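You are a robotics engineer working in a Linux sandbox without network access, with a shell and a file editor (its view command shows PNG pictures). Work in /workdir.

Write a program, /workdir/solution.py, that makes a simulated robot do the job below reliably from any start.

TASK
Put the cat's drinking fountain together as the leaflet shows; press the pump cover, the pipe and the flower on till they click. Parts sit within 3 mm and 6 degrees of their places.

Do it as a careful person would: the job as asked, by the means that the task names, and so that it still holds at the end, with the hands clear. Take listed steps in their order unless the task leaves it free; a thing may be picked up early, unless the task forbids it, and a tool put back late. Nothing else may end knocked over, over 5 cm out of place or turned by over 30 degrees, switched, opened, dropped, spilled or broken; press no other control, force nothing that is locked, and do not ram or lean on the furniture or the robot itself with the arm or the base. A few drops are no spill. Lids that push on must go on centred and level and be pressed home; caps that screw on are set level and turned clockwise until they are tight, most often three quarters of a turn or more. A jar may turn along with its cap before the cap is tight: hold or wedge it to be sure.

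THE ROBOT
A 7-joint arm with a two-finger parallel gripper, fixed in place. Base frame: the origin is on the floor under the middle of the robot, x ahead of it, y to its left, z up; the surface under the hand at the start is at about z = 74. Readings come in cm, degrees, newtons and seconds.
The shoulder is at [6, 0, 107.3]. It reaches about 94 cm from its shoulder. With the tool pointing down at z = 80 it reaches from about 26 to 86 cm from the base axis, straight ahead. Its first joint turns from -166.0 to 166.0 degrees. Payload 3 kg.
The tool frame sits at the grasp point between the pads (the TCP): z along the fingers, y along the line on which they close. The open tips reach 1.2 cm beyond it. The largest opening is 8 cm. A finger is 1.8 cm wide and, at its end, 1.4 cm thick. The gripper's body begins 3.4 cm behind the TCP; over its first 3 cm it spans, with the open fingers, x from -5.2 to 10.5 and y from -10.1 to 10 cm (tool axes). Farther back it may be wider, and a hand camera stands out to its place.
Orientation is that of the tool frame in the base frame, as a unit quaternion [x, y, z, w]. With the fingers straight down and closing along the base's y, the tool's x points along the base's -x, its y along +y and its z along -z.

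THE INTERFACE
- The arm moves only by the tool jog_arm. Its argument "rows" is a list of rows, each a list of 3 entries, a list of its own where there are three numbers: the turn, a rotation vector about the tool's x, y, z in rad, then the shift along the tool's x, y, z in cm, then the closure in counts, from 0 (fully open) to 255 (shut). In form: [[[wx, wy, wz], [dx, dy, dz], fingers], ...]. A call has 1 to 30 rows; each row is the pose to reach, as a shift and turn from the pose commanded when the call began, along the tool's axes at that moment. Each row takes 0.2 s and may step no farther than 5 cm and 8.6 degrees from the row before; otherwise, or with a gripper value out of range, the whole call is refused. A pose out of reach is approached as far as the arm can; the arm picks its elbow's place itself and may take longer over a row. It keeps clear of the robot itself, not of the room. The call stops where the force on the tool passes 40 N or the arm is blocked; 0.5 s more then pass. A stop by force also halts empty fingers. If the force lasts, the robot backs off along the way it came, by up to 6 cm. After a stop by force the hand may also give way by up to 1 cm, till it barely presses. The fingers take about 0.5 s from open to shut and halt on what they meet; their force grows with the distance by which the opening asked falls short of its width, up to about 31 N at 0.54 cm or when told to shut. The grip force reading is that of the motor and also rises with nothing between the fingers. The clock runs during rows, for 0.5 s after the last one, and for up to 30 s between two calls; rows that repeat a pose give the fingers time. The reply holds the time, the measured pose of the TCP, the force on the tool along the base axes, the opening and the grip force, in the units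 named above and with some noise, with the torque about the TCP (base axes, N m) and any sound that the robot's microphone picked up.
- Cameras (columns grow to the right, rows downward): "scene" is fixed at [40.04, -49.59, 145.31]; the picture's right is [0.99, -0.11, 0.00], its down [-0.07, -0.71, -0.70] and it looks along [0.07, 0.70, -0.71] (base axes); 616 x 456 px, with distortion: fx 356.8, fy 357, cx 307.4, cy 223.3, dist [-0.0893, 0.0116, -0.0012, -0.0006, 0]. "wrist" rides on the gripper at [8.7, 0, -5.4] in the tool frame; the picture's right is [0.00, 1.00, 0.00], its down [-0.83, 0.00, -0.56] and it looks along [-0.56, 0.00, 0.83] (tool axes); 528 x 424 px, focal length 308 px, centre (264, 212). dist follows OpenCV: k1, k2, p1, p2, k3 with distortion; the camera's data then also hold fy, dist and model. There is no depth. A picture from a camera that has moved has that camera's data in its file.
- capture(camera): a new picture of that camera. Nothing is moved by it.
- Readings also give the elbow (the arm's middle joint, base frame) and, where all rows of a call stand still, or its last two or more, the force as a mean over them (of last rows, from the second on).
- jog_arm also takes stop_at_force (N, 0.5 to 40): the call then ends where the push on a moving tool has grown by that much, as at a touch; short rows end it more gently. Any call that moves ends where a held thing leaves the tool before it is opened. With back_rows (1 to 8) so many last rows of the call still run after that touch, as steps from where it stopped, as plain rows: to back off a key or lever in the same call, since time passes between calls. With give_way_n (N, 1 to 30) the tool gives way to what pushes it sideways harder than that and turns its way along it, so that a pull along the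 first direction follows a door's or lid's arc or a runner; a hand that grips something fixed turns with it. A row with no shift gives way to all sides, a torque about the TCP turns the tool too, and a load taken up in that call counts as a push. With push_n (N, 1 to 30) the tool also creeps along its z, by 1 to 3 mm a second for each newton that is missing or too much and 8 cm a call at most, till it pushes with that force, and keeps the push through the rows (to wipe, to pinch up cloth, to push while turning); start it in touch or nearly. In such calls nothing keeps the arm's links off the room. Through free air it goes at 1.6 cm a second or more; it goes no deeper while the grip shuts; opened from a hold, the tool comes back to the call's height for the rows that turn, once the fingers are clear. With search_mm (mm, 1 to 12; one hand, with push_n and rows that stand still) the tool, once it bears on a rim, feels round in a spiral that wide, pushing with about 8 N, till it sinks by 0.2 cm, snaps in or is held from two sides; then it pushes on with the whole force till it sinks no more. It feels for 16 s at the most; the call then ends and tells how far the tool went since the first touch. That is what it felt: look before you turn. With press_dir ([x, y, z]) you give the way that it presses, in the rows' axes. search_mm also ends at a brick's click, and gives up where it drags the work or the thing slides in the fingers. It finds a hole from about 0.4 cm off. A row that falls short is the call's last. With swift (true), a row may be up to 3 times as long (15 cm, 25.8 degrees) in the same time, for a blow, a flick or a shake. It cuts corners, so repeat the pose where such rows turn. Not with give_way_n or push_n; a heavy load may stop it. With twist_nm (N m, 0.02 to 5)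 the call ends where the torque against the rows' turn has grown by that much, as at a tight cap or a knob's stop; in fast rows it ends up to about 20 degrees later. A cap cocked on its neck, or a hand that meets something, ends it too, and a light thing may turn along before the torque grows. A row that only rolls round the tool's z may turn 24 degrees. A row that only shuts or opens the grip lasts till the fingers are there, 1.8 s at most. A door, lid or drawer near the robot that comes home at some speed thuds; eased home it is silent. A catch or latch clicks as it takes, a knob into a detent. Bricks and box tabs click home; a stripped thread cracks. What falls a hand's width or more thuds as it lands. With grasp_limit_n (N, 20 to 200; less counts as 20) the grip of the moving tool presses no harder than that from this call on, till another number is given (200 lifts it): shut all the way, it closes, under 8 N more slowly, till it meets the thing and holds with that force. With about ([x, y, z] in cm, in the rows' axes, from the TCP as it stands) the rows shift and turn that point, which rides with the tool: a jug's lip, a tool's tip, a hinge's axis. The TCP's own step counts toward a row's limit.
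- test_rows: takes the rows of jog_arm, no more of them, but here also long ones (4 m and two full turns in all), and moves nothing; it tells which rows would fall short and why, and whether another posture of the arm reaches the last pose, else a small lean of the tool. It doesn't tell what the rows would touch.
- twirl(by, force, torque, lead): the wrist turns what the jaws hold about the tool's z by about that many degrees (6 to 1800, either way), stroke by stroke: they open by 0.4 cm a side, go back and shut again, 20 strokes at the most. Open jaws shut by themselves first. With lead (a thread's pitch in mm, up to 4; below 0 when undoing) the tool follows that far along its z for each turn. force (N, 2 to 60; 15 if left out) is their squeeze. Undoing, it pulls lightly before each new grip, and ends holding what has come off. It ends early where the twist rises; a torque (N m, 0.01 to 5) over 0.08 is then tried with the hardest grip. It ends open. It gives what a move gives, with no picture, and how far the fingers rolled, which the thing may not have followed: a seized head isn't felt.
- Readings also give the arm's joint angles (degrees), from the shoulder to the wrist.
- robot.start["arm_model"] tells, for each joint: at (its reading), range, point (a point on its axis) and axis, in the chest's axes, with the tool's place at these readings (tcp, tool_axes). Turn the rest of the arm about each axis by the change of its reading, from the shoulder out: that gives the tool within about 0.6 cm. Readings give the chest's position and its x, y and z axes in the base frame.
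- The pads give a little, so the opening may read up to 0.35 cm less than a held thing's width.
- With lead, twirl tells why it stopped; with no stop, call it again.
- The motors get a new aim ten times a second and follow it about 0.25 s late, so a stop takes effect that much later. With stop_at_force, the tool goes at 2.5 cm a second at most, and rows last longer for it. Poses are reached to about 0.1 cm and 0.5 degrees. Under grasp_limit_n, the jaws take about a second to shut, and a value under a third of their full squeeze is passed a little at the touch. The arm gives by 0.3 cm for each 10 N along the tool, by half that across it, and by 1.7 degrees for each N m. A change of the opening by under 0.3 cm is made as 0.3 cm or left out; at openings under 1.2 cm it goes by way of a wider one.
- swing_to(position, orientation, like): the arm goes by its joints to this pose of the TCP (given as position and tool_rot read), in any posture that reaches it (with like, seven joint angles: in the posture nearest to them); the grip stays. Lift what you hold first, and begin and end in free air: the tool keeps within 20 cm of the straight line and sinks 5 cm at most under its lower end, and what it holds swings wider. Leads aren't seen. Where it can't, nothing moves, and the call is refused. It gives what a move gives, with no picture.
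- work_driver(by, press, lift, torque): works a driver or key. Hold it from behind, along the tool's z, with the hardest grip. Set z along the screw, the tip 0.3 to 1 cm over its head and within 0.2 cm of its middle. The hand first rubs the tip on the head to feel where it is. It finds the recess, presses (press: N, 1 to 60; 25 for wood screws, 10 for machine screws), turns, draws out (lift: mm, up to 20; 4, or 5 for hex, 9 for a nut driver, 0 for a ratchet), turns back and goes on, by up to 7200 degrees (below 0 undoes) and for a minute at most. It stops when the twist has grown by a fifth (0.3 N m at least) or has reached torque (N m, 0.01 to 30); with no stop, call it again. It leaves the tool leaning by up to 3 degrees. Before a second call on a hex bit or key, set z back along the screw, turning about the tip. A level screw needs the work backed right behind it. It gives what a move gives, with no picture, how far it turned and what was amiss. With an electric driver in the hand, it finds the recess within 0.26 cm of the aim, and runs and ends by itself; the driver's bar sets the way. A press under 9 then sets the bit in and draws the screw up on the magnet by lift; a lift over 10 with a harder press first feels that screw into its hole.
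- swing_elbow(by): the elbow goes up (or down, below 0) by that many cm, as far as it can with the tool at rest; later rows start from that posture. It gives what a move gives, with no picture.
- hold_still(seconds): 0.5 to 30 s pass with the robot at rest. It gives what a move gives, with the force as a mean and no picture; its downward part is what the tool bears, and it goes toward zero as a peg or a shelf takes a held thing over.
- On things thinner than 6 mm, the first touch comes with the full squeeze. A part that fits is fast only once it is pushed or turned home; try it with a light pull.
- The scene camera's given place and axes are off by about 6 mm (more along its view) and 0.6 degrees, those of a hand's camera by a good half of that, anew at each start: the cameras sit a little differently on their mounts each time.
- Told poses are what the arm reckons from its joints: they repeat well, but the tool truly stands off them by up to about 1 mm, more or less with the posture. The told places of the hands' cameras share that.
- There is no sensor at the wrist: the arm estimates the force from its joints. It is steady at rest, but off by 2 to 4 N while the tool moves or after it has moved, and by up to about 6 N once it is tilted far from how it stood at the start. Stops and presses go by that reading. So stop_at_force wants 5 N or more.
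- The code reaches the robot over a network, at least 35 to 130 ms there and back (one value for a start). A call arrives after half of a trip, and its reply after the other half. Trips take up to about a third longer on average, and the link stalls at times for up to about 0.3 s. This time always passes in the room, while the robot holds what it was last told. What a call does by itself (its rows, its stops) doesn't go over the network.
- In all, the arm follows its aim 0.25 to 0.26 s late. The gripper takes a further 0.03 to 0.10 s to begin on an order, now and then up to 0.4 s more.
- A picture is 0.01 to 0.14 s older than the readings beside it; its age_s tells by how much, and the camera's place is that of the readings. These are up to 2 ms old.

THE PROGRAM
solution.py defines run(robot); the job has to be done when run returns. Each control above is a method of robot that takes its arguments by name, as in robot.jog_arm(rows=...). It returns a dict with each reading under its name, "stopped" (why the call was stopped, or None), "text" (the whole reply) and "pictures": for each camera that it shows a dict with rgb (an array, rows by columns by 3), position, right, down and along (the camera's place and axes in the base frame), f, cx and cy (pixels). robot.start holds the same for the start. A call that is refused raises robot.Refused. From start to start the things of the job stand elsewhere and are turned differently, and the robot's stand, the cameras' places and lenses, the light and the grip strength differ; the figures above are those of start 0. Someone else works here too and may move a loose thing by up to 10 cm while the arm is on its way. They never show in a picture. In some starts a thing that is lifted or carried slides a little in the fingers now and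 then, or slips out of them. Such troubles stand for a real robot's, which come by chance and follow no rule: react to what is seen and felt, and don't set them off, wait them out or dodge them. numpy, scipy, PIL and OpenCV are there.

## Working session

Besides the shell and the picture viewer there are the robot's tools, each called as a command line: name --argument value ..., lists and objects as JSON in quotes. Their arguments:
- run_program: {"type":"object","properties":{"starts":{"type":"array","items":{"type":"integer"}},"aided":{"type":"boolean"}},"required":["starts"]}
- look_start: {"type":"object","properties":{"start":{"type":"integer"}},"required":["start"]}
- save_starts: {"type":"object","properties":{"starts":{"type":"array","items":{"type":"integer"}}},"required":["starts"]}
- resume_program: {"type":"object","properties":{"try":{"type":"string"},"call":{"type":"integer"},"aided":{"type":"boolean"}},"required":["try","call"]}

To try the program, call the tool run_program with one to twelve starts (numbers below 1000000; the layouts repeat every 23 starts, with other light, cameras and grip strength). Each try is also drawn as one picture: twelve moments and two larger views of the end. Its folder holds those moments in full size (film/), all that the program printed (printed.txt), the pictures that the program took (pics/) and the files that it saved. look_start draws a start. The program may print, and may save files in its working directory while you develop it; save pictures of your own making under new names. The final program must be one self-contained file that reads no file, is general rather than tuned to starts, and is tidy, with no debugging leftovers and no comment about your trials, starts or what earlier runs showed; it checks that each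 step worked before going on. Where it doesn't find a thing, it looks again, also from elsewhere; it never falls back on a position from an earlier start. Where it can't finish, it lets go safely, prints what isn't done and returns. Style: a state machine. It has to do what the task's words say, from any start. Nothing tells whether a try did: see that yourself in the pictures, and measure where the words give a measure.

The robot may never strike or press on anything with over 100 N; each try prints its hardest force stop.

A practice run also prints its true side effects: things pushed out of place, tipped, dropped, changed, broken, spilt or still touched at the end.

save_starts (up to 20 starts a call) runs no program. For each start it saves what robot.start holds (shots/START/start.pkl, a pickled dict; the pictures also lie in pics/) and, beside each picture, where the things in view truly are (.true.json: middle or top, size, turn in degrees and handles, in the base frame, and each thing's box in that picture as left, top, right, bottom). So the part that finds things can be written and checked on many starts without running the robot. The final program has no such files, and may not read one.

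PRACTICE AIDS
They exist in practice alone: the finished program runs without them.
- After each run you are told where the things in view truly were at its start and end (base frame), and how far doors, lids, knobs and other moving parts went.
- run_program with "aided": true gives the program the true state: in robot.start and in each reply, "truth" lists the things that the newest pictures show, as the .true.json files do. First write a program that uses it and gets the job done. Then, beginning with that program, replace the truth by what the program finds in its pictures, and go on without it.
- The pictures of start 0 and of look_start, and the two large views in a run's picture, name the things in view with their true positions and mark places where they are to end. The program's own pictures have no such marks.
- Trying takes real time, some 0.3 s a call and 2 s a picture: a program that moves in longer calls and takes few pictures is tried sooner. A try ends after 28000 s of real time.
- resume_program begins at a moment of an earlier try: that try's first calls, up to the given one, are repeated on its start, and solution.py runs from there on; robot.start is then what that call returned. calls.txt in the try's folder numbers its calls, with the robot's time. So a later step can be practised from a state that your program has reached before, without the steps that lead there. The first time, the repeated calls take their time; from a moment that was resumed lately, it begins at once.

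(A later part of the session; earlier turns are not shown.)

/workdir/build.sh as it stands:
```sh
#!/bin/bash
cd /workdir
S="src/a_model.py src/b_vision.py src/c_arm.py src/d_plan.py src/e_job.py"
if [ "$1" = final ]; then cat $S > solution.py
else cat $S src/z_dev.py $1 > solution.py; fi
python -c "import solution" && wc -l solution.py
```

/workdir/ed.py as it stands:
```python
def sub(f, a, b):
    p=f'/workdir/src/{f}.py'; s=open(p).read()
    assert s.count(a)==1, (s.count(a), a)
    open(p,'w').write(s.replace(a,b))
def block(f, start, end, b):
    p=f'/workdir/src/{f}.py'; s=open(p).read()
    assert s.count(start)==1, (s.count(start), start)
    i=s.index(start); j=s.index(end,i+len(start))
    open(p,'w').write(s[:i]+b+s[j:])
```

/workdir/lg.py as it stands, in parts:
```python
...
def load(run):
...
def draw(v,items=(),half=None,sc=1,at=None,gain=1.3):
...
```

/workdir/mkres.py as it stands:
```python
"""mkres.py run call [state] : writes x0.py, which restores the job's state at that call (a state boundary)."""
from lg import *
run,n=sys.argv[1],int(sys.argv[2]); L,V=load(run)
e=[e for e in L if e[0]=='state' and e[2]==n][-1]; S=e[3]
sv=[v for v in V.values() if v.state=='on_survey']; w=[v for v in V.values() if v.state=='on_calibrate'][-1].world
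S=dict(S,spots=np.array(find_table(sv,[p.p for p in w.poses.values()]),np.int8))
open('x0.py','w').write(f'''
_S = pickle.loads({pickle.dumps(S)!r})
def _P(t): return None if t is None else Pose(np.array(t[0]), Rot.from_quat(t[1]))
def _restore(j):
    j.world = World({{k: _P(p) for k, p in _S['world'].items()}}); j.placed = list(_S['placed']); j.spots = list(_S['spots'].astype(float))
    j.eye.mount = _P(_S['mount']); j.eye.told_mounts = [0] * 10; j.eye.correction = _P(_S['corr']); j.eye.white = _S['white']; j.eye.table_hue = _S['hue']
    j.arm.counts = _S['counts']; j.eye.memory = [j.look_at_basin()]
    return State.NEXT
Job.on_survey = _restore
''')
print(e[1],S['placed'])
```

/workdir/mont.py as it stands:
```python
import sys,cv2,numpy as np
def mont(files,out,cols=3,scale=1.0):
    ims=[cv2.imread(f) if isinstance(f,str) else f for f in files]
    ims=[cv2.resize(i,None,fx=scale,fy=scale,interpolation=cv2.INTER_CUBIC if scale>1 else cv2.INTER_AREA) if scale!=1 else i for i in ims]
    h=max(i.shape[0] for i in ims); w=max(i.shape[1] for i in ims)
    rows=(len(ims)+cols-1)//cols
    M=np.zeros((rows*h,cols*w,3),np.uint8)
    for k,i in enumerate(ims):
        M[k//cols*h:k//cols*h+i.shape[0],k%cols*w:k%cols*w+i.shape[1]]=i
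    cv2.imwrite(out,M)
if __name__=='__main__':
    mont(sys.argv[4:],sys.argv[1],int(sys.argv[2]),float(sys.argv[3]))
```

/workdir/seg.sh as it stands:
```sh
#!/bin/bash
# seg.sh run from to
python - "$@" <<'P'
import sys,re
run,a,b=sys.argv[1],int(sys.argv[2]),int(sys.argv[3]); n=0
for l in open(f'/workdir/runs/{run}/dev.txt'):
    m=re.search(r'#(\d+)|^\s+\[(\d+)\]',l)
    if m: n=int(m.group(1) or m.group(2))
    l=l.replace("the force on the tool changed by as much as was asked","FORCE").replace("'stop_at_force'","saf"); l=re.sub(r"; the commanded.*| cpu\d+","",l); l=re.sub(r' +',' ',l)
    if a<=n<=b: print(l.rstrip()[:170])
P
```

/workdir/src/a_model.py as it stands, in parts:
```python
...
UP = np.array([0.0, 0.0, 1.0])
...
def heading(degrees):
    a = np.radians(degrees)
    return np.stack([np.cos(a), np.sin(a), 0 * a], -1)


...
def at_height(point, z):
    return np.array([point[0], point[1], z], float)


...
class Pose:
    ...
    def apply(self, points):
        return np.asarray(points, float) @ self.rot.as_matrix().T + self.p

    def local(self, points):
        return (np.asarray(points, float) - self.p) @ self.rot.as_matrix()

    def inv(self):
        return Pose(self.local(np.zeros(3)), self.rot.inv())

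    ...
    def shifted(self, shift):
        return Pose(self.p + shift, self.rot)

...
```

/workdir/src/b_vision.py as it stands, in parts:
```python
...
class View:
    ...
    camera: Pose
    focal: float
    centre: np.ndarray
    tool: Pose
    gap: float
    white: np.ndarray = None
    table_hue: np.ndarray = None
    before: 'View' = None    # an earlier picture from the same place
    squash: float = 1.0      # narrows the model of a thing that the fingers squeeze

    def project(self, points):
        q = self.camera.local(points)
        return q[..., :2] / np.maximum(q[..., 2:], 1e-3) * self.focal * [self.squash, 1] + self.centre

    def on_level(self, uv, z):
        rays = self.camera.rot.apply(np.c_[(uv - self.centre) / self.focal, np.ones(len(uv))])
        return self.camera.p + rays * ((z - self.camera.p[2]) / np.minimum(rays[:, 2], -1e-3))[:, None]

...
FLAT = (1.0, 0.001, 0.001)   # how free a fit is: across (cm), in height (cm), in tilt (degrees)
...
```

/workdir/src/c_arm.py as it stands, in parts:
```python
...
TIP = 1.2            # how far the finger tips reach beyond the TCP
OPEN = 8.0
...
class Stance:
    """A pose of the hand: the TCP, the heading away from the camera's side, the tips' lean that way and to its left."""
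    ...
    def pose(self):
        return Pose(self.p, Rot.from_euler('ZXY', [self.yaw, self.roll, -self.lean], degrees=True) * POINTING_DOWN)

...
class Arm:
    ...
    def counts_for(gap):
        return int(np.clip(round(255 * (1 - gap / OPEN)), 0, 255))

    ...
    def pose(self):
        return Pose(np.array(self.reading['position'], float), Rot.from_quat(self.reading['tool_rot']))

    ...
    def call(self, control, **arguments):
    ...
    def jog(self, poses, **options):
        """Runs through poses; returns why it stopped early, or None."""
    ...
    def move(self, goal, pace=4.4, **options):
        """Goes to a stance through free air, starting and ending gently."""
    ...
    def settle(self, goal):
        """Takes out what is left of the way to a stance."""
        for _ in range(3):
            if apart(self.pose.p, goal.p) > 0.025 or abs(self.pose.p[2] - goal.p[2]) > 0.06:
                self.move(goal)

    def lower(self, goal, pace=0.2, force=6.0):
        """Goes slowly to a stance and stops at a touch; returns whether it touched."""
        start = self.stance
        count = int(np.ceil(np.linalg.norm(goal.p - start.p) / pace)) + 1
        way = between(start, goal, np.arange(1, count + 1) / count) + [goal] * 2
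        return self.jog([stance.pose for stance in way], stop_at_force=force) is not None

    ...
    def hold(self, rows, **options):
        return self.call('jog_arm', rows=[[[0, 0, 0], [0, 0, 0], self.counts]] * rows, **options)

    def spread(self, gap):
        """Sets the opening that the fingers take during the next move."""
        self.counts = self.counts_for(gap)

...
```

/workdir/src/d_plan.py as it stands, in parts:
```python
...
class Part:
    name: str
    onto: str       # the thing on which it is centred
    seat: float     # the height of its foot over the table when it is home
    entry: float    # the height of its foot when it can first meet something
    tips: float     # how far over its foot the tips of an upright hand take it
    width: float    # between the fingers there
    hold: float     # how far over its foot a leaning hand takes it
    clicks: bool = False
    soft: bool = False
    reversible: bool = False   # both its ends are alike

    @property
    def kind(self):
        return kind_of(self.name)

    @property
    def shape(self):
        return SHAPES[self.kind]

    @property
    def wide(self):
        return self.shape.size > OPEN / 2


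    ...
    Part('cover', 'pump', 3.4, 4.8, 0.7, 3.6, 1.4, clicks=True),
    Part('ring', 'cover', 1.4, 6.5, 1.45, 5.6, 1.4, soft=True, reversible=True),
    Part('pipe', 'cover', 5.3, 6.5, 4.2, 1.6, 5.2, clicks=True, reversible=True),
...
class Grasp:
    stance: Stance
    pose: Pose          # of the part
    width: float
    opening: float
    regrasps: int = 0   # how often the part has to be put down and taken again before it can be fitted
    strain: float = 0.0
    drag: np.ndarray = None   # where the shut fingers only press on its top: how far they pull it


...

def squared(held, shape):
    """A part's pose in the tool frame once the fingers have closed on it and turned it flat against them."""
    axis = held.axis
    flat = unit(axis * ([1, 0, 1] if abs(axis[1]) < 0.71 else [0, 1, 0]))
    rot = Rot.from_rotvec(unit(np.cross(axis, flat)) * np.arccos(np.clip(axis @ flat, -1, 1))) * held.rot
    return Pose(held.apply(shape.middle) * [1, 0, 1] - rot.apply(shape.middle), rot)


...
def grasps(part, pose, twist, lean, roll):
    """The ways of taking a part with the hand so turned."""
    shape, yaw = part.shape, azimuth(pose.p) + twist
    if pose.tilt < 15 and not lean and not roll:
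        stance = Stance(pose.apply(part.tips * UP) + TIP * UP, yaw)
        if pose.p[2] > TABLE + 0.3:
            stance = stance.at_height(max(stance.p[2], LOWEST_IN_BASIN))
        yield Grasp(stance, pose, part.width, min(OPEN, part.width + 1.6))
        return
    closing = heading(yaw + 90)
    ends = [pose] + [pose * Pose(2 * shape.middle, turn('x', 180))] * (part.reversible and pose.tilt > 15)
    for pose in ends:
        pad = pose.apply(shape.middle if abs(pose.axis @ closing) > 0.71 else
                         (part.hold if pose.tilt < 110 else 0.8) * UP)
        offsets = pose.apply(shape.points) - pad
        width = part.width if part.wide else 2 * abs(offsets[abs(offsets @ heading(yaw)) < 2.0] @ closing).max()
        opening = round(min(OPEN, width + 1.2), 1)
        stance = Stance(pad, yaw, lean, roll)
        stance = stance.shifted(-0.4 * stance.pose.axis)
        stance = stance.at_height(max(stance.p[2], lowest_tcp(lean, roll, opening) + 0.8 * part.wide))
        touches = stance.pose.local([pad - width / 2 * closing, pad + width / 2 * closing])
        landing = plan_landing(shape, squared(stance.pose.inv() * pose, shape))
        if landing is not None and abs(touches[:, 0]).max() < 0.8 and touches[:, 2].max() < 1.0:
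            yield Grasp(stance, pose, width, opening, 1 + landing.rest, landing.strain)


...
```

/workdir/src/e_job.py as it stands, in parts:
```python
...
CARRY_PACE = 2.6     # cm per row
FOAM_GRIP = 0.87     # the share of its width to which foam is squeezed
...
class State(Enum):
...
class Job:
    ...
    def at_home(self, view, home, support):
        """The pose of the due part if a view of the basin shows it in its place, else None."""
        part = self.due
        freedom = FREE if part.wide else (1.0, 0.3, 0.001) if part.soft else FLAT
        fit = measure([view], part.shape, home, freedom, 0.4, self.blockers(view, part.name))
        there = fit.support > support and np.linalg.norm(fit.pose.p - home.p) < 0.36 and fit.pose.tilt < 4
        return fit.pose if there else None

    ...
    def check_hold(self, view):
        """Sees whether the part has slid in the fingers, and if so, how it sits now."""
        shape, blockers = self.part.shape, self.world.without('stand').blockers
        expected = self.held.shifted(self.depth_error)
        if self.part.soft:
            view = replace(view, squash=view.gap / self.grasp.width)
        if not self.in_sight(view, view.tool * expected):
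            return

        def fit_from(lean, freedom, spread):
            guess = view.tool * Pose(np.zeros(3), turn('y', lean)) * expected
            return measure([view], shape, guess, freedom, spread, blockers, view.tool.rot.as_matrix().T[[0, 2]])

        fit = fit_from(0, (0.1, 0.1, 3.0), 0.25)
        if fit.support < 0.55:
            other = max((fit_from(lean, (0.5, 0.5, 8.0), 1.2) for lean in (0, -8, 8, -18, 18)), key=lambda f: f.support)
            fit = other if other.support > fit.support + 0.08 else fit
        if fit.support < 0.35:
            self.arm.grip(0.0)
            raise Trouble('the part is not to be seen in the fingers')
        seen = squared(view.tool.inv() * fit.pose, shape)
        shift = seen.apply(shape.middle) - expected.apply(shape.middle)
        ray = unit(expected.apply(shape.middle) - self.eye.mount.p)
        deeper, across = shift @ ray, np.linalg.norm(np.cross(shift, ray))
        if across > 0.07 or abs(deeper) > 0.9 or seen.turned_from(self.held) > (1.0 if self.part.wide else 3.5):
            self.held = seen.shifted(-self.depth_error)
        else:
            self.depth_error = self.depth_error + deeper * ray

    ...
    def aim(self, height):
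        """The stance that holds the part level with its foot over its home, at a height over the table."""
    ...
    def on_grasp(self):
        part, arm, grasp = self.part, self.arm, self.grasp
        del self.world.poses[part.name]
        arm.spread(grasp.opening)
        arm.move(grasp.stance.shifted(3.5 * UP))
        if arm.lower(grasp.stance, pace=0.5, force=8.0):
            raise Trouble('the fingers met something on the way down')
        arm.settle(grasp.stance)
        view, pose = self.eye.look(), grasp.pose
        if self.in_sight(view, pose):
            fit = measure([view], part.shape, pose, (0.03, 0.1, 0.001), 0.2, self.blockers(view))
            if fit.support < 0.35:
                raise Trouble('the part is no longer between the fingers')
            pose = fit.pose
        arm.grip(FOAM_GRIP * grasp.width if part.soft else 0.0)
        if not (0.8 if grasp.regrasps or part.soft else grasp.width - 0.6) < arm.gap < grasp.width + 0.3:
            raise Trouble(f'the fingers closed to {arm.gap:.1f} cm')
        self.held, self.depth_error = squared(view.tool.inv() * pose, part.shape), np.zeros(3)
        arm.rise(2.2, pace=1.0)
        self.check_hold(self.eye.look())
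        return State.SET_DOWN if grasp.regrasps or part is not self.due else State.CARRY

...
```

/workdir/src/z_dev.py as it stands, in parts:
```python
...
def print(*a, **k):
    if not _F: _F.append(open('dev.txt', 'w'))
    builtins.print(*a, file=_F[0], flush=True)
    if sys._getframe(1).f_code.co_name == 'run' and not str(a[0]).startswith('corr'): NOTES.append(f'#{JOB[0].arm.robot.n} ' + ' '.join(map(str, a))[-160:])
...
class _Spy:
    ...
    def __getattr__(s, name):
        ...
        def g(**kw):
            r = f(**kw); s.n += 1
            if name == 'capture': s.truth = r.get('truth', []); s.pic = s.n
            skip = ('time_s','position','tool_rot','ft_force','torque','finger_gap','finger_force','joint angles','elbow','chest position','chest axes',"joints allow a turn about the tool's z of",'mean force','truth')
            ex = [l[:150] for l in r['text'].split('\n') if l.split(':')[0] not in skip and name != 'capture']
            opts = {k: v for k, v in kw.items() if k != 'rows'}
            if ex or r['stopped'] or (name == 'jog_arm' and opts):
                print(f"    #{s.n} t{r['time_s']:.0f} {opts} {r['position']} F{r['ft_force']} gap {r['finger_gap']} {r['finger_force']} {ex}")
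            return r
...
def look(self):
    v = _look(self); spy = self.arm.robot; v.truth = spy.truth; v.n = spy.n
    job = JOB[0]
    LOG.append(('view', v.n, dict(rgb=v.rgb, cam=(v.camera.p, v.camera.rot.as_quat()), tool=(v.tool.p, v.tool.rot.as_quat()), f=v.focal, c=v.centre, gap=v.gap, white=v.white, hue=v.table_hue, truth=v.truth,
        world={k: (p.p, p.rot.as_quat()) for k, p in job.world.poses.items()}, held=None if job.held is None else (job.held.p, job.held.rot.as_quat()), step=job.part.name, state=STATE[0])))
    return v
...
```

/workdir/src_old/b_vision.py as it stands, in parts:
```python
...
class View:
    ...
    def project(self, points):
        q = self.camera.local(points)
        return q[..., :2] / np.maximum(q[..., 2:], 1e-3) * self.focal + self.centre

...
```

View /tmp/a.png

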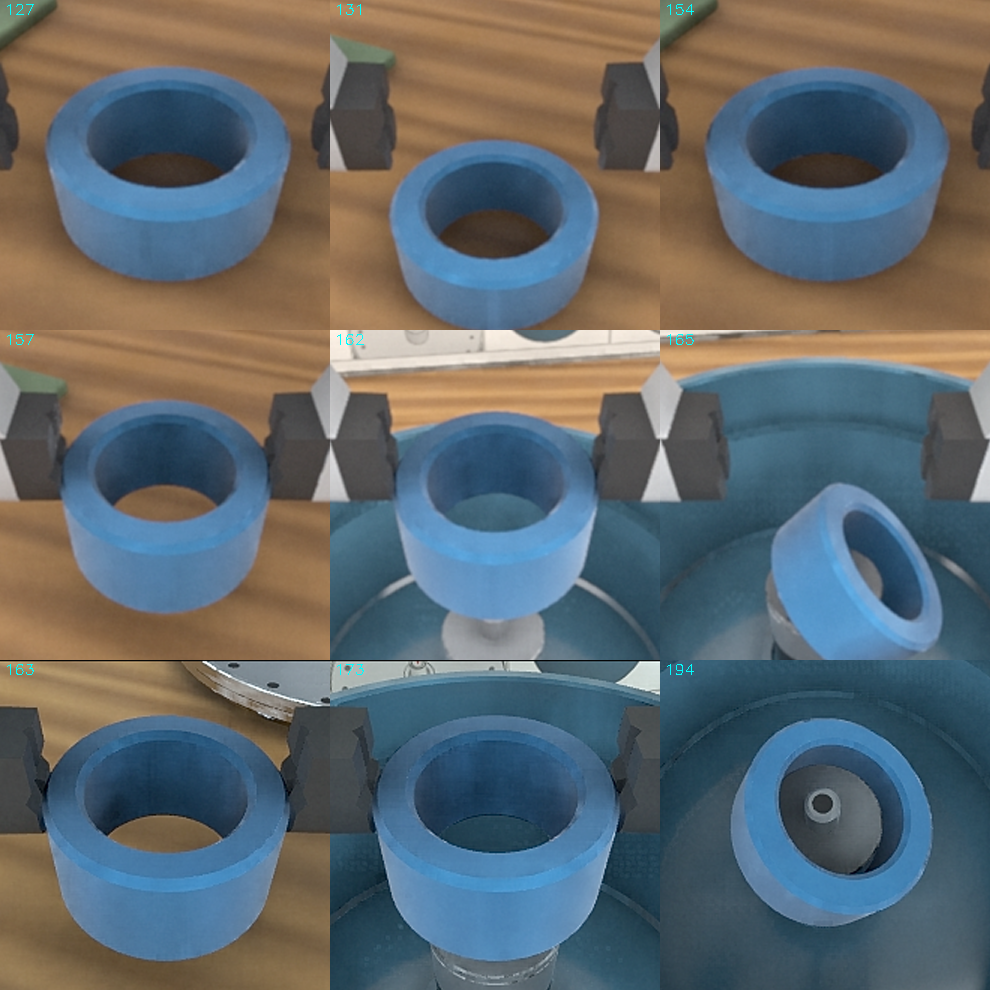

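```bash
cd /workdir && rm -rf /tmp/src_c && cp -r src /tmp/src_c && python - <<'E'
from ed import *
sub('d_plan', """    soft: bool = False
    reversible: bool = False   # both its ends are alike
""", """    wall: float = 0.0   # a soft ring stays round if it is taken by its wall, so far from its middle
    reversible: bool = False   # both its ends are alike
""")
sub('d_plan', "Part('ring', 'cover', 1.4, 6.5, 1.45, 5.6, 1.4, soft=True, reversible=True)", "Part('ring', 'cover', 1.4, 6.5, 1.55, 1.15, 1.4, wall=2.25, reversible=True)")
sub('d_plan', "def squared(held, shape):", "def squared(held, shape, offset=0.0):")
sub('d_plan', "return Pose(held.apply(shape.middle) * [1, 0, 1] - rot.apply(shape.middle), rot)", "return Pose(held.apply(shape.middle) * [1, 0, 1] + [0, offset, 0] - rot.apply(shape.middle), rot)")
sub('d_plan', "stance = Stance(pose.apply(part.tips * UP) + TIP * UP, yaw)", "stance = Stance(pose.apply(part.tips * UP) + TIP * UP - part.wall * heading(yaw + 90), yaw)")
sub('d_plan', "yield Grasp(stance, pose, part.width, min(OPEN, part.width + 1.6))", "yield Grasp(stance, pose, part.width, min(OPEN, part.width + 1.6), offset=part.wall)")
sub('d_plan', "    strain: float = 0.0\n    drag:", "    strain: float = 0.0\n    offset: float = 0.0   # of the part's middle along the line on which the fingers close\n    drag:")
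sub('e_job', """        if self.part.soft:
            view = replace(view, squash=view.gap / self.grasp.width)
""", "")
sub('b_vision', "    squash: float = 1.0      # narrows the model of a thing that the fingers squeeze\n", "")
sub('b_vision', " * self.focal * [self.squash, 1] + self.centre", " * self.focal + self.centre")
sub('e_job', "seen = squared(view.tool.inv() * fit.pose, shape)", "seen = squared(view.tool.inv() * fit.pose, shape, self.grasp.offset)")
sub('e_job', "squared(view.tool.inv() * pose, part.shape), np.zeros(3)", "squared(view.tool.inv() * pose, part.shape, grasp.offset), np.zeros(3)")
sub('e_job', "(1.0, 0.3, 0.001) if part.soft else FLAT", "(1.0, 0.3, 0.001) if part.wall else FLAT")
sub('e_job', """        arm.grip(FOAM_GRIP * grasp.width if part.soft else 0.0)
        if not (0.8 if grasp.regrasps or part.soft else grasp.width - 0.6) < arm.gap < grasp.width + 0.3:""",
"""        arm.grip(0.0)
        if not (0.8 if grasp.regrasps else grasp.width - 0.6) < arm.gap < grasp.width + 0.3:""")
E
python mkres.py 029_start8 162 && cat >> x0.py <<'E'
_grip = Arm.grip
def grip(self, gap):
    _grip(self, gap); print('grip', gap, self.gap, self.reading['finger_force'])
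Arm.grip = grip
SETBACKS = 0
def on_insert(self):
    part, arm = self.part, self.arm
    entry = self.aim(part.entry + 0.7)
    arm.move(entry.at_height(arm.pose.p[2]), CARRY_PACE)
    arm.lower(entry, pace=0.5, force=8.0)
    self.check_hold(self.eye.look())
    arm.settle(self.aim(part.entry + 0.4))
    arm.lower(self.aim(part.seat).at_height(81.0), pace=0.1)
    def show():
        v = self.eye.look(); t = [t for t in v.truth if 'ring' in t['name']]
        print(v.n, v.tool.p, v.gap, [(x['centre'], x['tilt'], v.tool.local(x['centre'])) for x in t])
    show()
    arm.jog([arm.pose.shifted(0.15 * UP)] * 2); show()
    arm.grip(arm.gap + 1.0); show(); arm.hold(5); show()
    self.held = None
    return State.FINISH
Job.on_insert = on_insert
E
./build.sh x0.py
```

```text
on_approach ['pump', 'impeller', 'cover']
2060 solution.py
```

resume_program --try "029_start8" --call 162 --aided true

```text
start 8: the program ran to its end; ended at 282 s after 8 calls; force stops 0; side effects: fo foam is still touched; picture: runs/030_start8/film.png
truly, at the start (base frame, cm): fountain basin middle [57.1, 14.1, 77.9], turned -84.0 degrees; fountain pump middle [68.8, 59.6, 75.6], turned 60.0 degrees; pump impeller middle [66.6, 48.5, 75.6], turned -128.0 degrees; foam ring middle [50.7, 61.3, 75.1], turned -53.0 degrees; filter tray middle [52.5, -7.5, 75.0], turned 12.0 degrees; carbon filter middle [67.0, -10.9, 74.7], turned -82.0 degrees; carbon filter middle [77.9, -8.9, 74.7], turned 58.0 degrees; drinking dish middle [52.9, 35.5, 75.4], turned -77.0 degrees; pump cover middle [76.3, -25.9, 75.5], turned 91.0 degrees; riser pipe middle [58.7, 52.9, 77.7], turned -76.0 degrees; flower spout middle [55.7, -22.3, 75.2], turned -82.0 degrees; leaflet middle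 [78.5, 23.2, 87.3], turned -79.0 degrees
truly, at the end (base frame, cm): fountain basin middle [57.1, 14.1, 77.9], turned -84.0 degrees; foam ring middle [50.7, 61.4, 98.4], turned -53.0 degrees; filter tray middle [52.5, -7.5, 75.0], turned 12.0 degrees; carbon filter middle [67.0, -10.9, 74.7], turned -82.0 degrees; carbon filter middle [77.9, -8.9, 74.7], turned 58.0 degrees; drinking dish middle [52.9, 35.5, 75.4], turned -77.0 degrees; pump cover middle [57.1, 14.1, 79.0], turned 133.0 degrees; riser pipe middle [58.7, 52.9, 77.7], turned -76.0 degrees; flower spout middle [55.7, -22.3, 75.2], turned -82.0 degrees; drying stand middle [55.3, 52.0, 75.1], turned -166.0 degrees
#7 ring: the fingers closed to 0.4 cm | #8 Not done: ring, pipe, tray, filter 1, filter 2, dish, flower
```

```bash
cd /workdir && ./seg.sh $(ls runs | tail -1) 0 100
```

```text
 [1] basin_shift basin sup 0.94 d [-0.03 -0.01 -0. ] tilt 0.0 tool [ 3.52 -0.02 13.99] err [-0.01 0.08 -0. ] ttilt 0
on_next pump #1 t268
on_approach ring #1 t268
 [3] on_find ring sup 0.90 d [-0.06 -0.06 -0. ] tilt 0.0 tool [ 0.08 2.46 12.76] err [ 0. -0.02 -0. ] ttilt 0
on_grasp ring #3 t272 grasp [76.65 52.31 76.75 21.57 0. 0. ] n0
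 #5 t277 {saf: 8.0} [52.85, 60.65, 76.76] F[-0.1, -0.3, 3.1] gap 2.73 0.1 []
 [6] on_grasp ring sup 0.86 d [-0.03 0.04 0.02] tilt 0.0 tool [-0. 2.28 2.75] err [-0.03 0.02 0.02] ttilt 0
grip 0.0 0.39 44.1
ring: the fingers closed to 0.4 cm
on_finish ring #7 t278
Not done: ring, pipe, tray, filter 1, filter 2, dish, flower
corr [-0.04 0.06 0.58] [ 0.15 -0.34 -0.07] white [-0.02 -0. ] [ 0.29 -0.39]
```

```bash
cd /workdir && python - <<'E'
from ed import *
sub('d_plan', "1.55, 1.15, 1.4, wall=2.25", "1.55, 0.85, 1.4, wall=2.28")
E
./build.sh x0.py
```

```text
2060 solution.py
```

resume_program --try "029_start8" --call 162 --aided true

```text
start 8: the program ran to its end; ended at 289 s after 14 calls; force stops 0; side effects: fo foam is still touched; picture: runs/031_start8/film.png
truly, at the start (base frame, cm): fountain basin middle [57.1, 14.1, 77.9], turned -84.0 degrees; fountain pump middle [68.8, 59.6, 75.6], turned 60.0 degrees; pump impeller middle [66.6, 48.5, 75.6], turned -128.0 degrees; foam ring middle [50.7, 61.3, 75.1], turned -53.0 degrees; filter tray middle [52.5, -7.5, 75.0], turned 12.0 degrees; carbon filter middle [67.0, -10.9, 74.7], turned -82.0 degrees; carbon filter middle [77.9, -8.9, 74.7], turned 58.0 degrees; drinking dish middle [52.9, 35.5, 75.4], turned -77.0 degrees; pump cover middle [76.3, -25.9, 75.5], turned 91.0 degrees; riser pipe middle [58.7, 52.9, 77.7], turned -76.0 degrees; flower spout middle [55.7, -22.3, 75.2], turned -82.0 degrees; leaflet middle [78.5, 23.2, 87.3], turned -79.0 degrees
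truly, at the end (base frame, cm): fountain basin middle [57.1, 14.1, 77.9], turned -84.0 degrees; foam ring middle [50.7, 61.3, 98.4], turned -53.0 degrees; filter tray middle [52.5, -7.5, 75.0], turned 12.0 degrees; carbon filter middle [67.0, -10.9, 74.7], turned -82.0 degrees; carbon filter middle [77.9, -8.9, 74.7], turned 58.0 degrees; drinking dish middle [52.9, 35.5, 75.4], turned -77.0 degrees; pump cover middle [57.1, 14.1, 79.0], turned 133.0 degrees; riser pipe middle [58.7, 52.9, 77.7], turned -76.0 degrees; flower spout middle [55.7, -22.3, 75.2], turned -82.0 degrees; drying stand middle [55.3, 52.0, 75.1], turned -166.0 degrees
#13 ring: the part is not to be seen in the fingers | #14 Not done: ring, pipe, tray, filter 1, filter 2, dish, flower
```

```bash
cd /workdir && ./seg.sh $(ls runs | tail -1) 0 100; cat > sh.py <<'E'
from lg import *
L,V=load(sys.argv[1]); ns=[int(a) for a in sys.argv[2:]] or list(V)[-9:]
mont([draw(V[n],half=110,sc=1.4,at=V[n].tool.apply([0,1,1.8])) for n in ns],'/tmp/a.png',3)
E
python sh.py $(ls runs | tail -1)
```

```text
 [1] basin_shift basin sup 0.95 d [-0.01 -0.02 0. ] tilt 0.0 tool [ 3.51 -0.03 14.01] err [0.01 0.07 0. ] ttilt 0
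on_next pump #1 t268
on_approach ring #1 t268
 [3] on_find ring sup 0.90 d [-0.06 -0.02 -0. ] tilt 0.0 tool [ 0.01 2.41 12.75] err [-0. 0.02 -0. ] ttilt 0
on_grasp ring #3 t272 grasp [76.69 52.31 76.75 21.58 0. 0. ] n0
 #5 t277 {saf: 8.0} [52.88, 60.75, 76.71] F[-0.7, 0.0, 3.2] gap 2.42 0.0 []
 [9] on_grasp ring sup 0.86 d [-0.04 -0.01 -0.01] tilt 0.0 tool [0.01 2.22 2.75] err [-0.04 0.01 -0.01] ttilt 0
grip 0.0 0.39 44.3
 [12] fit_from ring sup 0.07 d [-0.16 -0.15 -0.33] tilt 2.9 tool [0.2 2.4 3.08] err [-0.17 -0.05 -0.36] ttilt 0
 [12] fit_from ring sup 0.06 d [ 0.17 1.13 -1.23] tilt 1.9 tool [-1.12 2.43 3.98] err [ 0.15 1.16 -1.26] ttilt 0
 [12] fit_from ring sup 0.06 d [-0.36 -1.17 0.89] tilt 7.5 tool [0.85 2.3 1.84] err [-0.36 -0.87 0.87] ttilt 0
 [12] fit_from ring sup 0.08 d [ 0.03 0.46 -0.86] tilt 7.6 tool [-0.05 2.38 3.58] err [-0.05 0.27 -0.87] ttilt 0
 [12] fit_from ring sup 0.18 d [-0.15 0.91 0.81] tilt 17.0 tool [-1.67 2.68 1.81] err [0.15 1.49 0.86] ttilt 0
 [12] fit_from ring sup 0.09 d [-0.14 -0.53 0.23] tilt 19.1 tool [1.41 2.27 2.38] err [-0.31 -0.95 0.28] ttilt 0
grip 0.0 0.39 44.5
ring: the part is not to be seen in the fingers
on_finish ring #13 t285
Not done: ring, pipe, tray, filter 1, filter 2, dish, flower
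corr [-0.04 0.06 0.58] [ 0.15 -0.34 -0.07] white [-0.02 -0. ] [ 0.29 -0.39]
```

View /tmp/a.png

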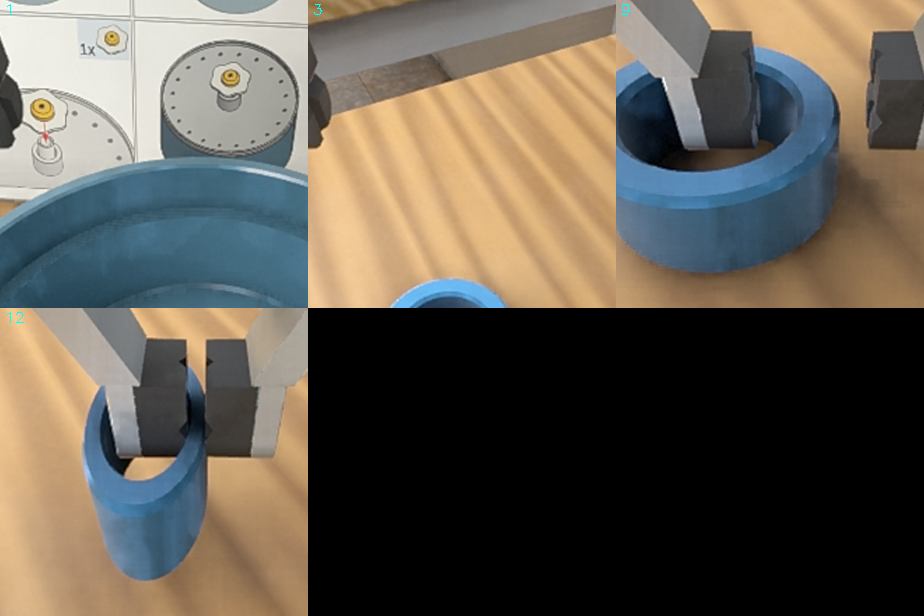

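```bash
cd /workdir && cp /tmp/src_c/* src/ && python mkres.py 029_start8 162 && cat >> x0.py <<'E'
FOAM_GRIP = 0.0
_grip = Arm.grip
def grip(self, gap):
    _grip(self, gap); print('grip', gap, self.gap, self.reading['finger_force'])
Arm.grip = grip
SETBACKS = 0
def show(self):
    v = self.eye.look(); t = [t for t in v.truth if 'ring' in t['name'] or 'cover' in t['name']]
    print(v.n, 't', self.arm.reading['time_s'], v.tool.p, v.gap, [(x['centre'], x['tilt'], x['size']) for x in t])
def on_insert(self):
    part, arm = self.part, self.arm
    entry = self.aim(part.entry + 0.7)
    arm.move(entry.at_height(arm.pose.p[2]), CARRY_PACE)
    arm.lower(entry, pace=0.5, force=8.0)
    self.check_hold(self.eye.look())
    arm.settle(self.aim(part.entry + 0.4))
    arm.lower(self.aim(5.33), pace=0.1)
    show(self)
    arm.grip(6.6)
    for _ in range(6): show(self); arm.hold(2)
    self.held = None
    return State.FINISH
Job.on_insert = on_insert
E
./build.sh x0.py
```

```text
on_approach ['pump', 'impeller', 'cover']
2063 solution.py
```

resume_program --try "029_start8" --call 162 --aided true

```text
start 8: the program ran to its end; ended at 320 s after 39 calls; force stops 0; side effects: none; picture: runs/032_start8/film.png
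truly, at the start (base frame, cm): fountain basin middle [57.1, 14.1, 77.9], turned -84.0 degrees; fountain pump middle [68.8, 59.6, 75.6], turned 60.0 degrees; pump impeller middle [66.6, 48.5, 75.6], turned -128.0 degrees; foam ring middle [50.7, 61.3, 75.1], turned -53.0 degrees; filter tray middle [52.5, -7.5, 75.0], turned 12.0 degrees; carbon filter middle [67.0, -10.9, 74.7], turned -82.0 degrees; carbon filter middle [77.9, -8.9, 74.7], turned 58.0 degrees; drinking dish middle [52.9, 35.5, 75.4], turned -77.0 degrees; pump cover middle [76.3, -25.9, 75.5], turned 91.0 degrees; riser pipe middle [58.7, 52.9, 77.7], turned -76.0 degrees; flower spout middle [55.7, -22.3, 75.2], turned -82.0 degrees; leaflet middle [78.5, 23.2, 87.3], turned -79.0 degrees
truly, at the end (base frame, cm): fountain basin middle [57.1, 14.1, 77.9], turned -84.0 degrees; foam ring middle [57.2, 14.6, 79.6], turned -108.0 degrees; filter tray middle [52.5, -7.5, 75.0], turned 12.0 degrees; carbon filter middle [67.0, -10.9, 74.7], turned -82.0 degrees; carbon filter middle [77.9, -8.9, 74.7], turned 58.0 degrees; drinking dish middle [52.9, 35.5, 75.4], turned -77.0 degrees; pump cover middle [57.1, 14.1, 79.0], turned 133.0 degrees; riser pipe middle [58.7, 52.9, 77.7], turned -76.0 degrees; flower spout middle [55.7, -22.3, 75.2], turned -82.0 degrees; leaflet middle [78.5, 23.2, 87.3], turned -79.0 degrees
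#39 Not done: ring, pipe, tray, filter 1, filter 2, dish, flower
```

```bash
cd /workdir && ./seg.sh $(ls runs | tail -1) 4 100; sed -i 's/\[0,1,1.8\]/[0,0,2.5]/' sh.py; python sh.py $(ls runs | tail -1)
```

```text
 [4] on_find ring sup 0.92 d [-0.09 -0.05 -0. ] tilt 0.0 tool [ 0.13 0.13 12.6 ] err [-0.03 -0.01 -0. ] ttilt 0
on_grasp ring #4 t273 grasp [75.84 53.91 76.65 19.97 0. 0. ] n0
 #6 t278 {saf: 8.0} [50.7, 61.25, 76.68] F[-0.5, 0.2, 0.8] gap 7.18 0.2 []
 [10] on_grasp ring sup 0.88 d [0. 0.02 0.01] tilt 0.0 tool [-0.05 0. 2.65] err [-0.03 0.01 0.01] ttilt 0
grip 0.0 2.69 35.1
 [13] fit_from ring sup 0.64 d [-0.14 -0.02 -0.03] tilt 2.9 tool [0.01 0.13 2.69] err [-0.18 0.01 0.13] ttilt 0
on_carry ring #13 t285
 [19] fit_from ring sup 0.57 d [-0.12 0.11 -0.04] tilt 0.6 tool [0.05 0.14 2.68] err [-0.07 0.17 0.03] ttilt 0
 [19] basin_shift basin sup 0.95 d [-0.01 0. -0. ] tilt 0.0 tool [ 0. 0.08 12.41] err [-0. 0.07 -0. ] ttilt 0
 #21 t303 {saf: 8.0} [57.19, 14.14, 83.91] F[-0.1, -1.2, 2.9] gap 2.42 38.9 []
 [22] fit_from ring sup 0.59 d [-0.12 0.18 0.05] tilt 0.1 tool [0.12 0.21 2.63] err [-0.15 0.21 0.1 ] ttilt 1
 #24 t309 {saf: 6.0} [57.2, 14.14, 82.07] F[0.3, -0.3, 3.7] gap 2.42 39.0 []
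25 t 309.2 [57.2 14.14 82.06] 2.42 [([57.2, 14.1, 80.4], 0, [5.4, 5.4, 2.2]), ([57.1, 14.1, 79.0], 0, [3.6, 3.6, 3.1])]
grip 6.6 6.63 0.0
27 t 310.7 [57.19 14.13 82.03] 6.63 [([57.2, 14.6, 79.6], 27, [5.4, 5.4, 2.2]), ([57.1, 14.1, 79.0], 0, [3.6, 3.6, 3.1])]
29 t 311.8 [57.19 14.14 82.03] 6.63 [([57.2, 14.6, 79.6], 27, [5.4, 5.4, 2.2]), ([57.1, 14.1, 79.0], 0, [3.6, 3.6, 3.1])]
31 t 312.9 [57.19 14.13 82.03] 6.63 [([57.2, 14.6, 79.6], 27, [5.4, 5.4, 2.2]), ([57.1, 14.1, 79.0], 0, [3.6, 3.6, 3.1])]
33 t 314.0 [57.19 14.13 82.03] 6.63 [([57.2, 14.6, 79.6], 27, [5.4, 5.4, 2.2]), ([57.1, 14.1, 79.0], 0, [3.6, 3.6, 3.1])]
35 t 315.1 [57.19 14.13 82.03] 6.63 [([57.2, 14.6, 79.6], 27, [5.4, 5.4, 2.2]), ([57.1, 14.1, 79.0], 0, [3.6, 3.6, 3.1])]
37 t 316.2 [57.19 14.13 82.03] 6.63 [([57.2, 14.6, 79.6], 27, [5.4, 5.4, 2.2]), ([57.1, 14.1, 79.0], 0, [3.6, 3.6, 3.1])]
on_finish ring #38 t317
Not done: ring, pipe, tray, filter 1, filter 2, dish, flower
corr [-0.04 0.06 0.58] [ 0.15 -0.34 -0.07] white [-0.02 -0. ] [ 0.29 -0.39]
```

View /tmp/a.png

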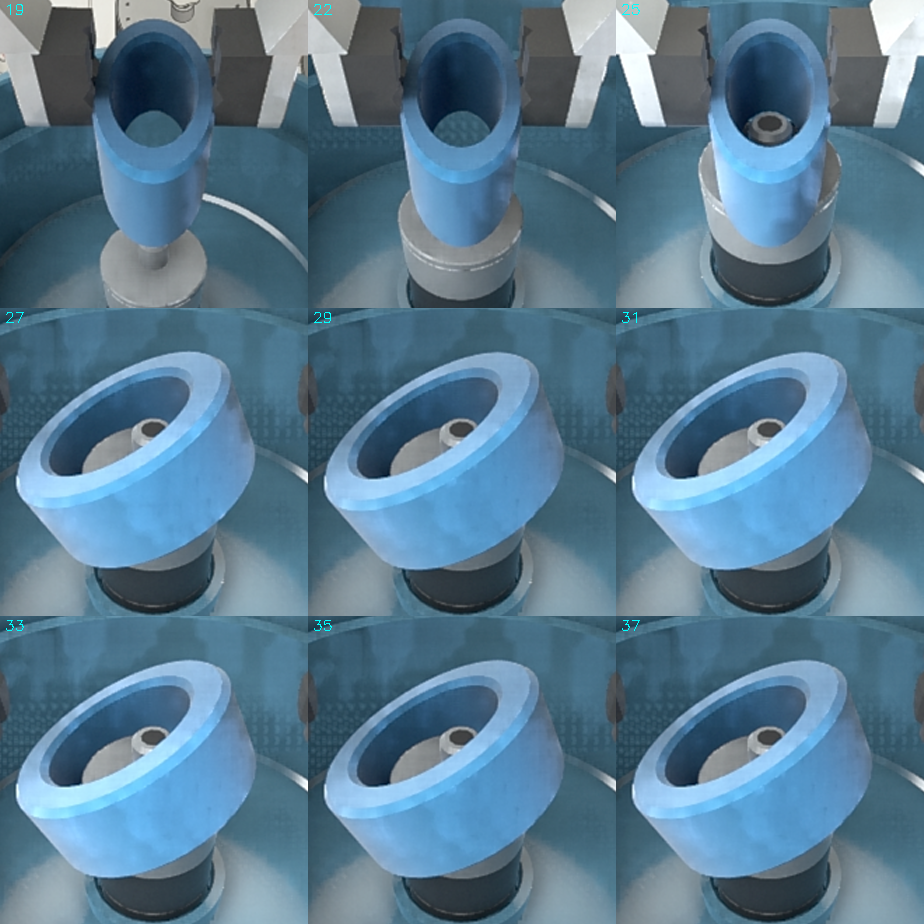

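```bash
cd /workdir && for r in 022_start5 023_start0 024_start6; do awk '/on_insert ring #/{f=1} f{print} /on_recover ring/{if(f)exit}' runs/$r/dev.txt | grep "#" | sed 's/the force on the tool changed by as much as was asked/FORCE/; s/; the commanded.*//' | cut -c1-140; done
python mkres.py 029_start8 162 && cp x0.py xa.py && cat > xb.py <<'E'
FOAM_GRIP = 0.0
PARTS = tuple(replace(p, tips=0.4) if p.soft else p for p in PARTS)
SETBACKS = 0
def show(self):
    v = self.eye.look(); t = [t for t in v.truth if 'ring' in t['name']]
    print(v.n, 't', self.arm.reading['time_s'], v.tool.p, v.gap, self.arm.reading['finger_force'], self.arm.reading['ft_force'], [(x['centre'], x['tilt']) for x in t])
def ramp(arm, a, b, n):
    rows = [[[0, 0, 0], [0, 0, 0], arm.counts_for(g)] for g in np.linspace(a, b, n)]
    arm.spread(b); arm.call('jog_arm', rows=rows)
def to_shoulder(self, off=(0, 0, 0)):
    part, arm = self.part, self.arm
    entry = self.aim(part.entry + 0.7)
    arm.move(entry.at_height(arm.pose.p[2]), CARRY_PACE)
    arm.lower(entry, pace=0.5, force=8.0)
    self.check_hold(self.eye.look())
    arm.settle(self.aim(part.entry + 0.4).shifted(np.array(off)))
    arm.lower(self.aim(5.33).shifted(np.array(off)), pace=0.1)
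    show(self)
E
cat xa.py xb.py - > x0.py <<'E'
def on_insert(self):
    arm = self.arm; to_shoulder(self)
    for g in np.arange(2.8, 6.5, 0.35):
        arm.grip(g); show(self)
    self.held = None
    return State.FINISH
Job.on_insert = on_insert
E
./build.sh x0.py
```

```text
on_insert ring #140 t228 cpu22
    #142 t232 {'stop_at_force': 8.0} [58.12, -19.17, 84.11] F[0.3, -0.3, 3.0] gap 5.32 0.6 []
    #146 t237 {'stop_at_force': 6.0} [58.13, -19.15, 81.68] F[-0.5, 0.8, 1.5] gap 5.35 1.6 ['stopped in row 12: the held thing left the tool
    #147 t239 {'stop_at_force': 6.0} [58.09, -19.18, 80.89] F[-0.3, 0.4, 2.1] gap 5.42 4.4 ["stopped in row 8: FORCE
on_recover ring #147 t239 cpu22
on_insert ring #139 t238 cpu13
    #141 t242 {'stop_at_force': 8.0} [54.61, 9.13, 83.79] F[1.4, 2.2, 3.2] gap 5.22 1.0 []
    #146 t248 {'stop_at_force': 6.0} [54.63, 9.11, 81.68] F[1.0, -1.6, 4.0] gap 5.22 1.0 ["stopped in row 12: FORCE
on_recover ring #146 t248 cpu13
on_insert ring #126 t206 cpu11
    #128 t210 {'stop_at_force': 8.0} [55.57, 26.33, 83.83] F[-0.4, -0.5, 0.7] gap 5.29 1.0 []
    #131 t215 {'stop_at_force': 6.0} [55.48, 26.42, 81.04] F[1.2, 0.0, -0.7] gap 5.36 3.9 ["stopped in row 16: FORCE
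    #132 t217 {'stop_at_force': 9.0} [55.55, 26.41, 80.01] F[0.9, -0.1, 0.3] gap 5.44 4.9 ["stopped in row 8: FORCE
on_recover ring #132 t217 cpu12
on_approach ['pump', 'impeller', 'cover']
2065 solution.py
```

resume_program --try "029_start8" --call 162 --aided true

```text
start 8: the program ran to its end; ended at 329 s after 49 calls; force stops 0; side effects: none; picture: runs/033_start8/film.png
truly, at the start (base frame, cm): fountain basin middle [57.1, 14.1, 77.9], turned -84.0 degrees; fountain pump middle [68.8, 59.6, 75.6], turned 60.0 degrees; pump impeller middle [66.6, 48.5, 75.6], turned -128.0 degrees; foam ring middle [50.7, 61.3, 75.1], turned -53.0 degrees; filter tray middle [52.5, -7.5, 75.0], turned 12.0 degrees; carbon filter middle [67.0, -10.9, 74.7], turned -82.0 degrees; carbon filter middle [77.9, -8.9, 74.7], turned 58.0 degrees; drinking dish middle [52.9, 35.5, 75.4], turned -77.0 degrees; pump cover middle [76.3, -25.9, 75.5], turned 91.0 degrees; riser pipe middle [58.7, 52.9, 77.7], turned -76.0 degrees; flower spout middle [55.7, -22.3, 75.2], turned -82.0 degrees; leaflet middle [78.5, 23.2, 87.3], turned -79.0 degrees
truly, at the end (base frame, cm): fountain basin middle [57.1, 14.1, 77.9], turned -84.0 degrees; fountain pump middle [57.1, 14.1, 76.2], turned 19.0 degrees; foam ring middle [57.1, 14.0, 76.5], turned -106.0 degrees; filter tray middle [52.5, -7.5, 75.0], turned 12.0 degrees; carbon filter middle [67.0, -10.9, 74.7], turned -82.0 degrees; carbon filter middle [77.9, -8.9, 74.7], turned 58.0 degrees; drinking dish middle [52.9, 35.5, 75.4], turned -77.0 degrees; pump cover middle [57.1, 14.1, 79.0], turned 134.0 degrees; riser pipe middle [58.7, 52.9, 77.7], turned -76.0 degrees; flower spout middle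 [55.7, -22.3, 75.2], turned -82.0 degrees; leaflet middle [78.5, 23.2, 87.3], turned -79.0 degrees
#49 Not done: ring, pipe, tray, filter 1, filter 2, dish, flower
```

```bash
cd /workdir && ./seg.sh $(ls runs | tail -1) 10 100; python sh.py $(ls runs | tail -1)
```

```text
 [12] fit_from ring sup 0.71 d [-0.24 -0.11 0.08] tilt 0.8 tool [0.21 0.2 1.54] err [-0.25 -0.07 0.16] ttilt 0
on_carry ring #12 t284
 [18] fit_from ring sup 0.71 d [-0.1 0.22 -0.02] tilt 0.4 tool [0.22 0.23 1.53] err [-0.25 0.21 0.06] ttilt 0
 [18] basin_shift basin sup 0.96 d [-0.01 -0.01 -0. ] tilt 0.0 tool [ 0.13 0.03 11.4 ] err [-0.01 0.06 -0. ] ttilt 0
 #20 t302 {saf: 8.0} [57.19, 14.24, 82.85] F[-2.0, 0.0, 2.8] gap 2.46 44.1 []
 [21] fit_from ring sup 0.68 d [-0.08 0.2 -0.02] tilt 1.1 tool [0.22 0.21 1.53] err [-0.16 0.22 0.09] ttilt 0
 #25 t310 {saf: 6.0} [57.14, 14.18, 80.97] F[-0.3, 0.6, 1.5] gap 2.46 44.1 []
26 t 310.2 [57.13 14.2 80.96] 2.46 44.1 [-0.3, 0.6, 1.5] [([57.1, 14.2, 80.4], 0)]
28 t 312.0 [57.14 14.21 80.96] 3.0 14.1 [-0.3, 0.7, 1.7] [([57.1, 14.2, 80.4], 0)]
30 t 313.2 [57.13 14.21 80.96] 3.28 10.0 [-0.3, 0.7, 1.7] [([57.1, 14.2, 80.4], 0)]
32 t 315.0 [57.14 14.21 80.96] 3.67 17.1 [-0.5, 0.8, 1.5] [([57.1, 14.2, 80.4], 0)]
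34 t 316.3 [57.14 14.21 80.96] 3.94 4.2 [-0.3, 0.8, 1.5] [([57.1, 14.2, 80.4], 0)]
36 t 318.1 [57.14 14.2 80.96] 4.17 2.7 [-0.3, 0.6, 1.6] [([57.1, 14.2, 80.4], 0)]
38 t 319.9 [57.13 14.21 80.96] 4.56 1.9 [-0.2, 0.7, 1.5] [([57.1, 14.2, 80.4], 0)]
40 t 321.2 [57.14 14.21 80.96] 4.91 1.2 [-0.3, 0.6, 1.7] [([57.1, 14.2, 80.3], 1)]
42 t 322.4 [57.14 14.21 80.96] 5.23 1.1 [-0.5, 0.8, 1.6] [([57.1, 14.1, 80.1], 4)]
44 t 323.7 [57.13 14.21 80.96] 5.62 0.1 [-0.5, 0.7, 1.7] [([57.1, 14.0, 76.5], 0)]
46 t 325.0 [57.13 14.21 80.97] 5.93 0.0 [-0.5, 0.9, 1.8] [([57.1, 14.0, 76.5], 0)]
48 t 326.3 [57.14 14.2 80.97] 6.32 0.1 [-0.6, 0.7, 1.7] [([57.1, 14.0, 76.5], 0)]
on_finish ring #48 t326
Not done: ring, pipe, tray, filter 1, filter 2, dish, flower
corr [-0.04 0.06 0.58] [ 0.15 -0.34 -0.07] white [-0.02 -0. ] [ 0.29 -0.39]
```

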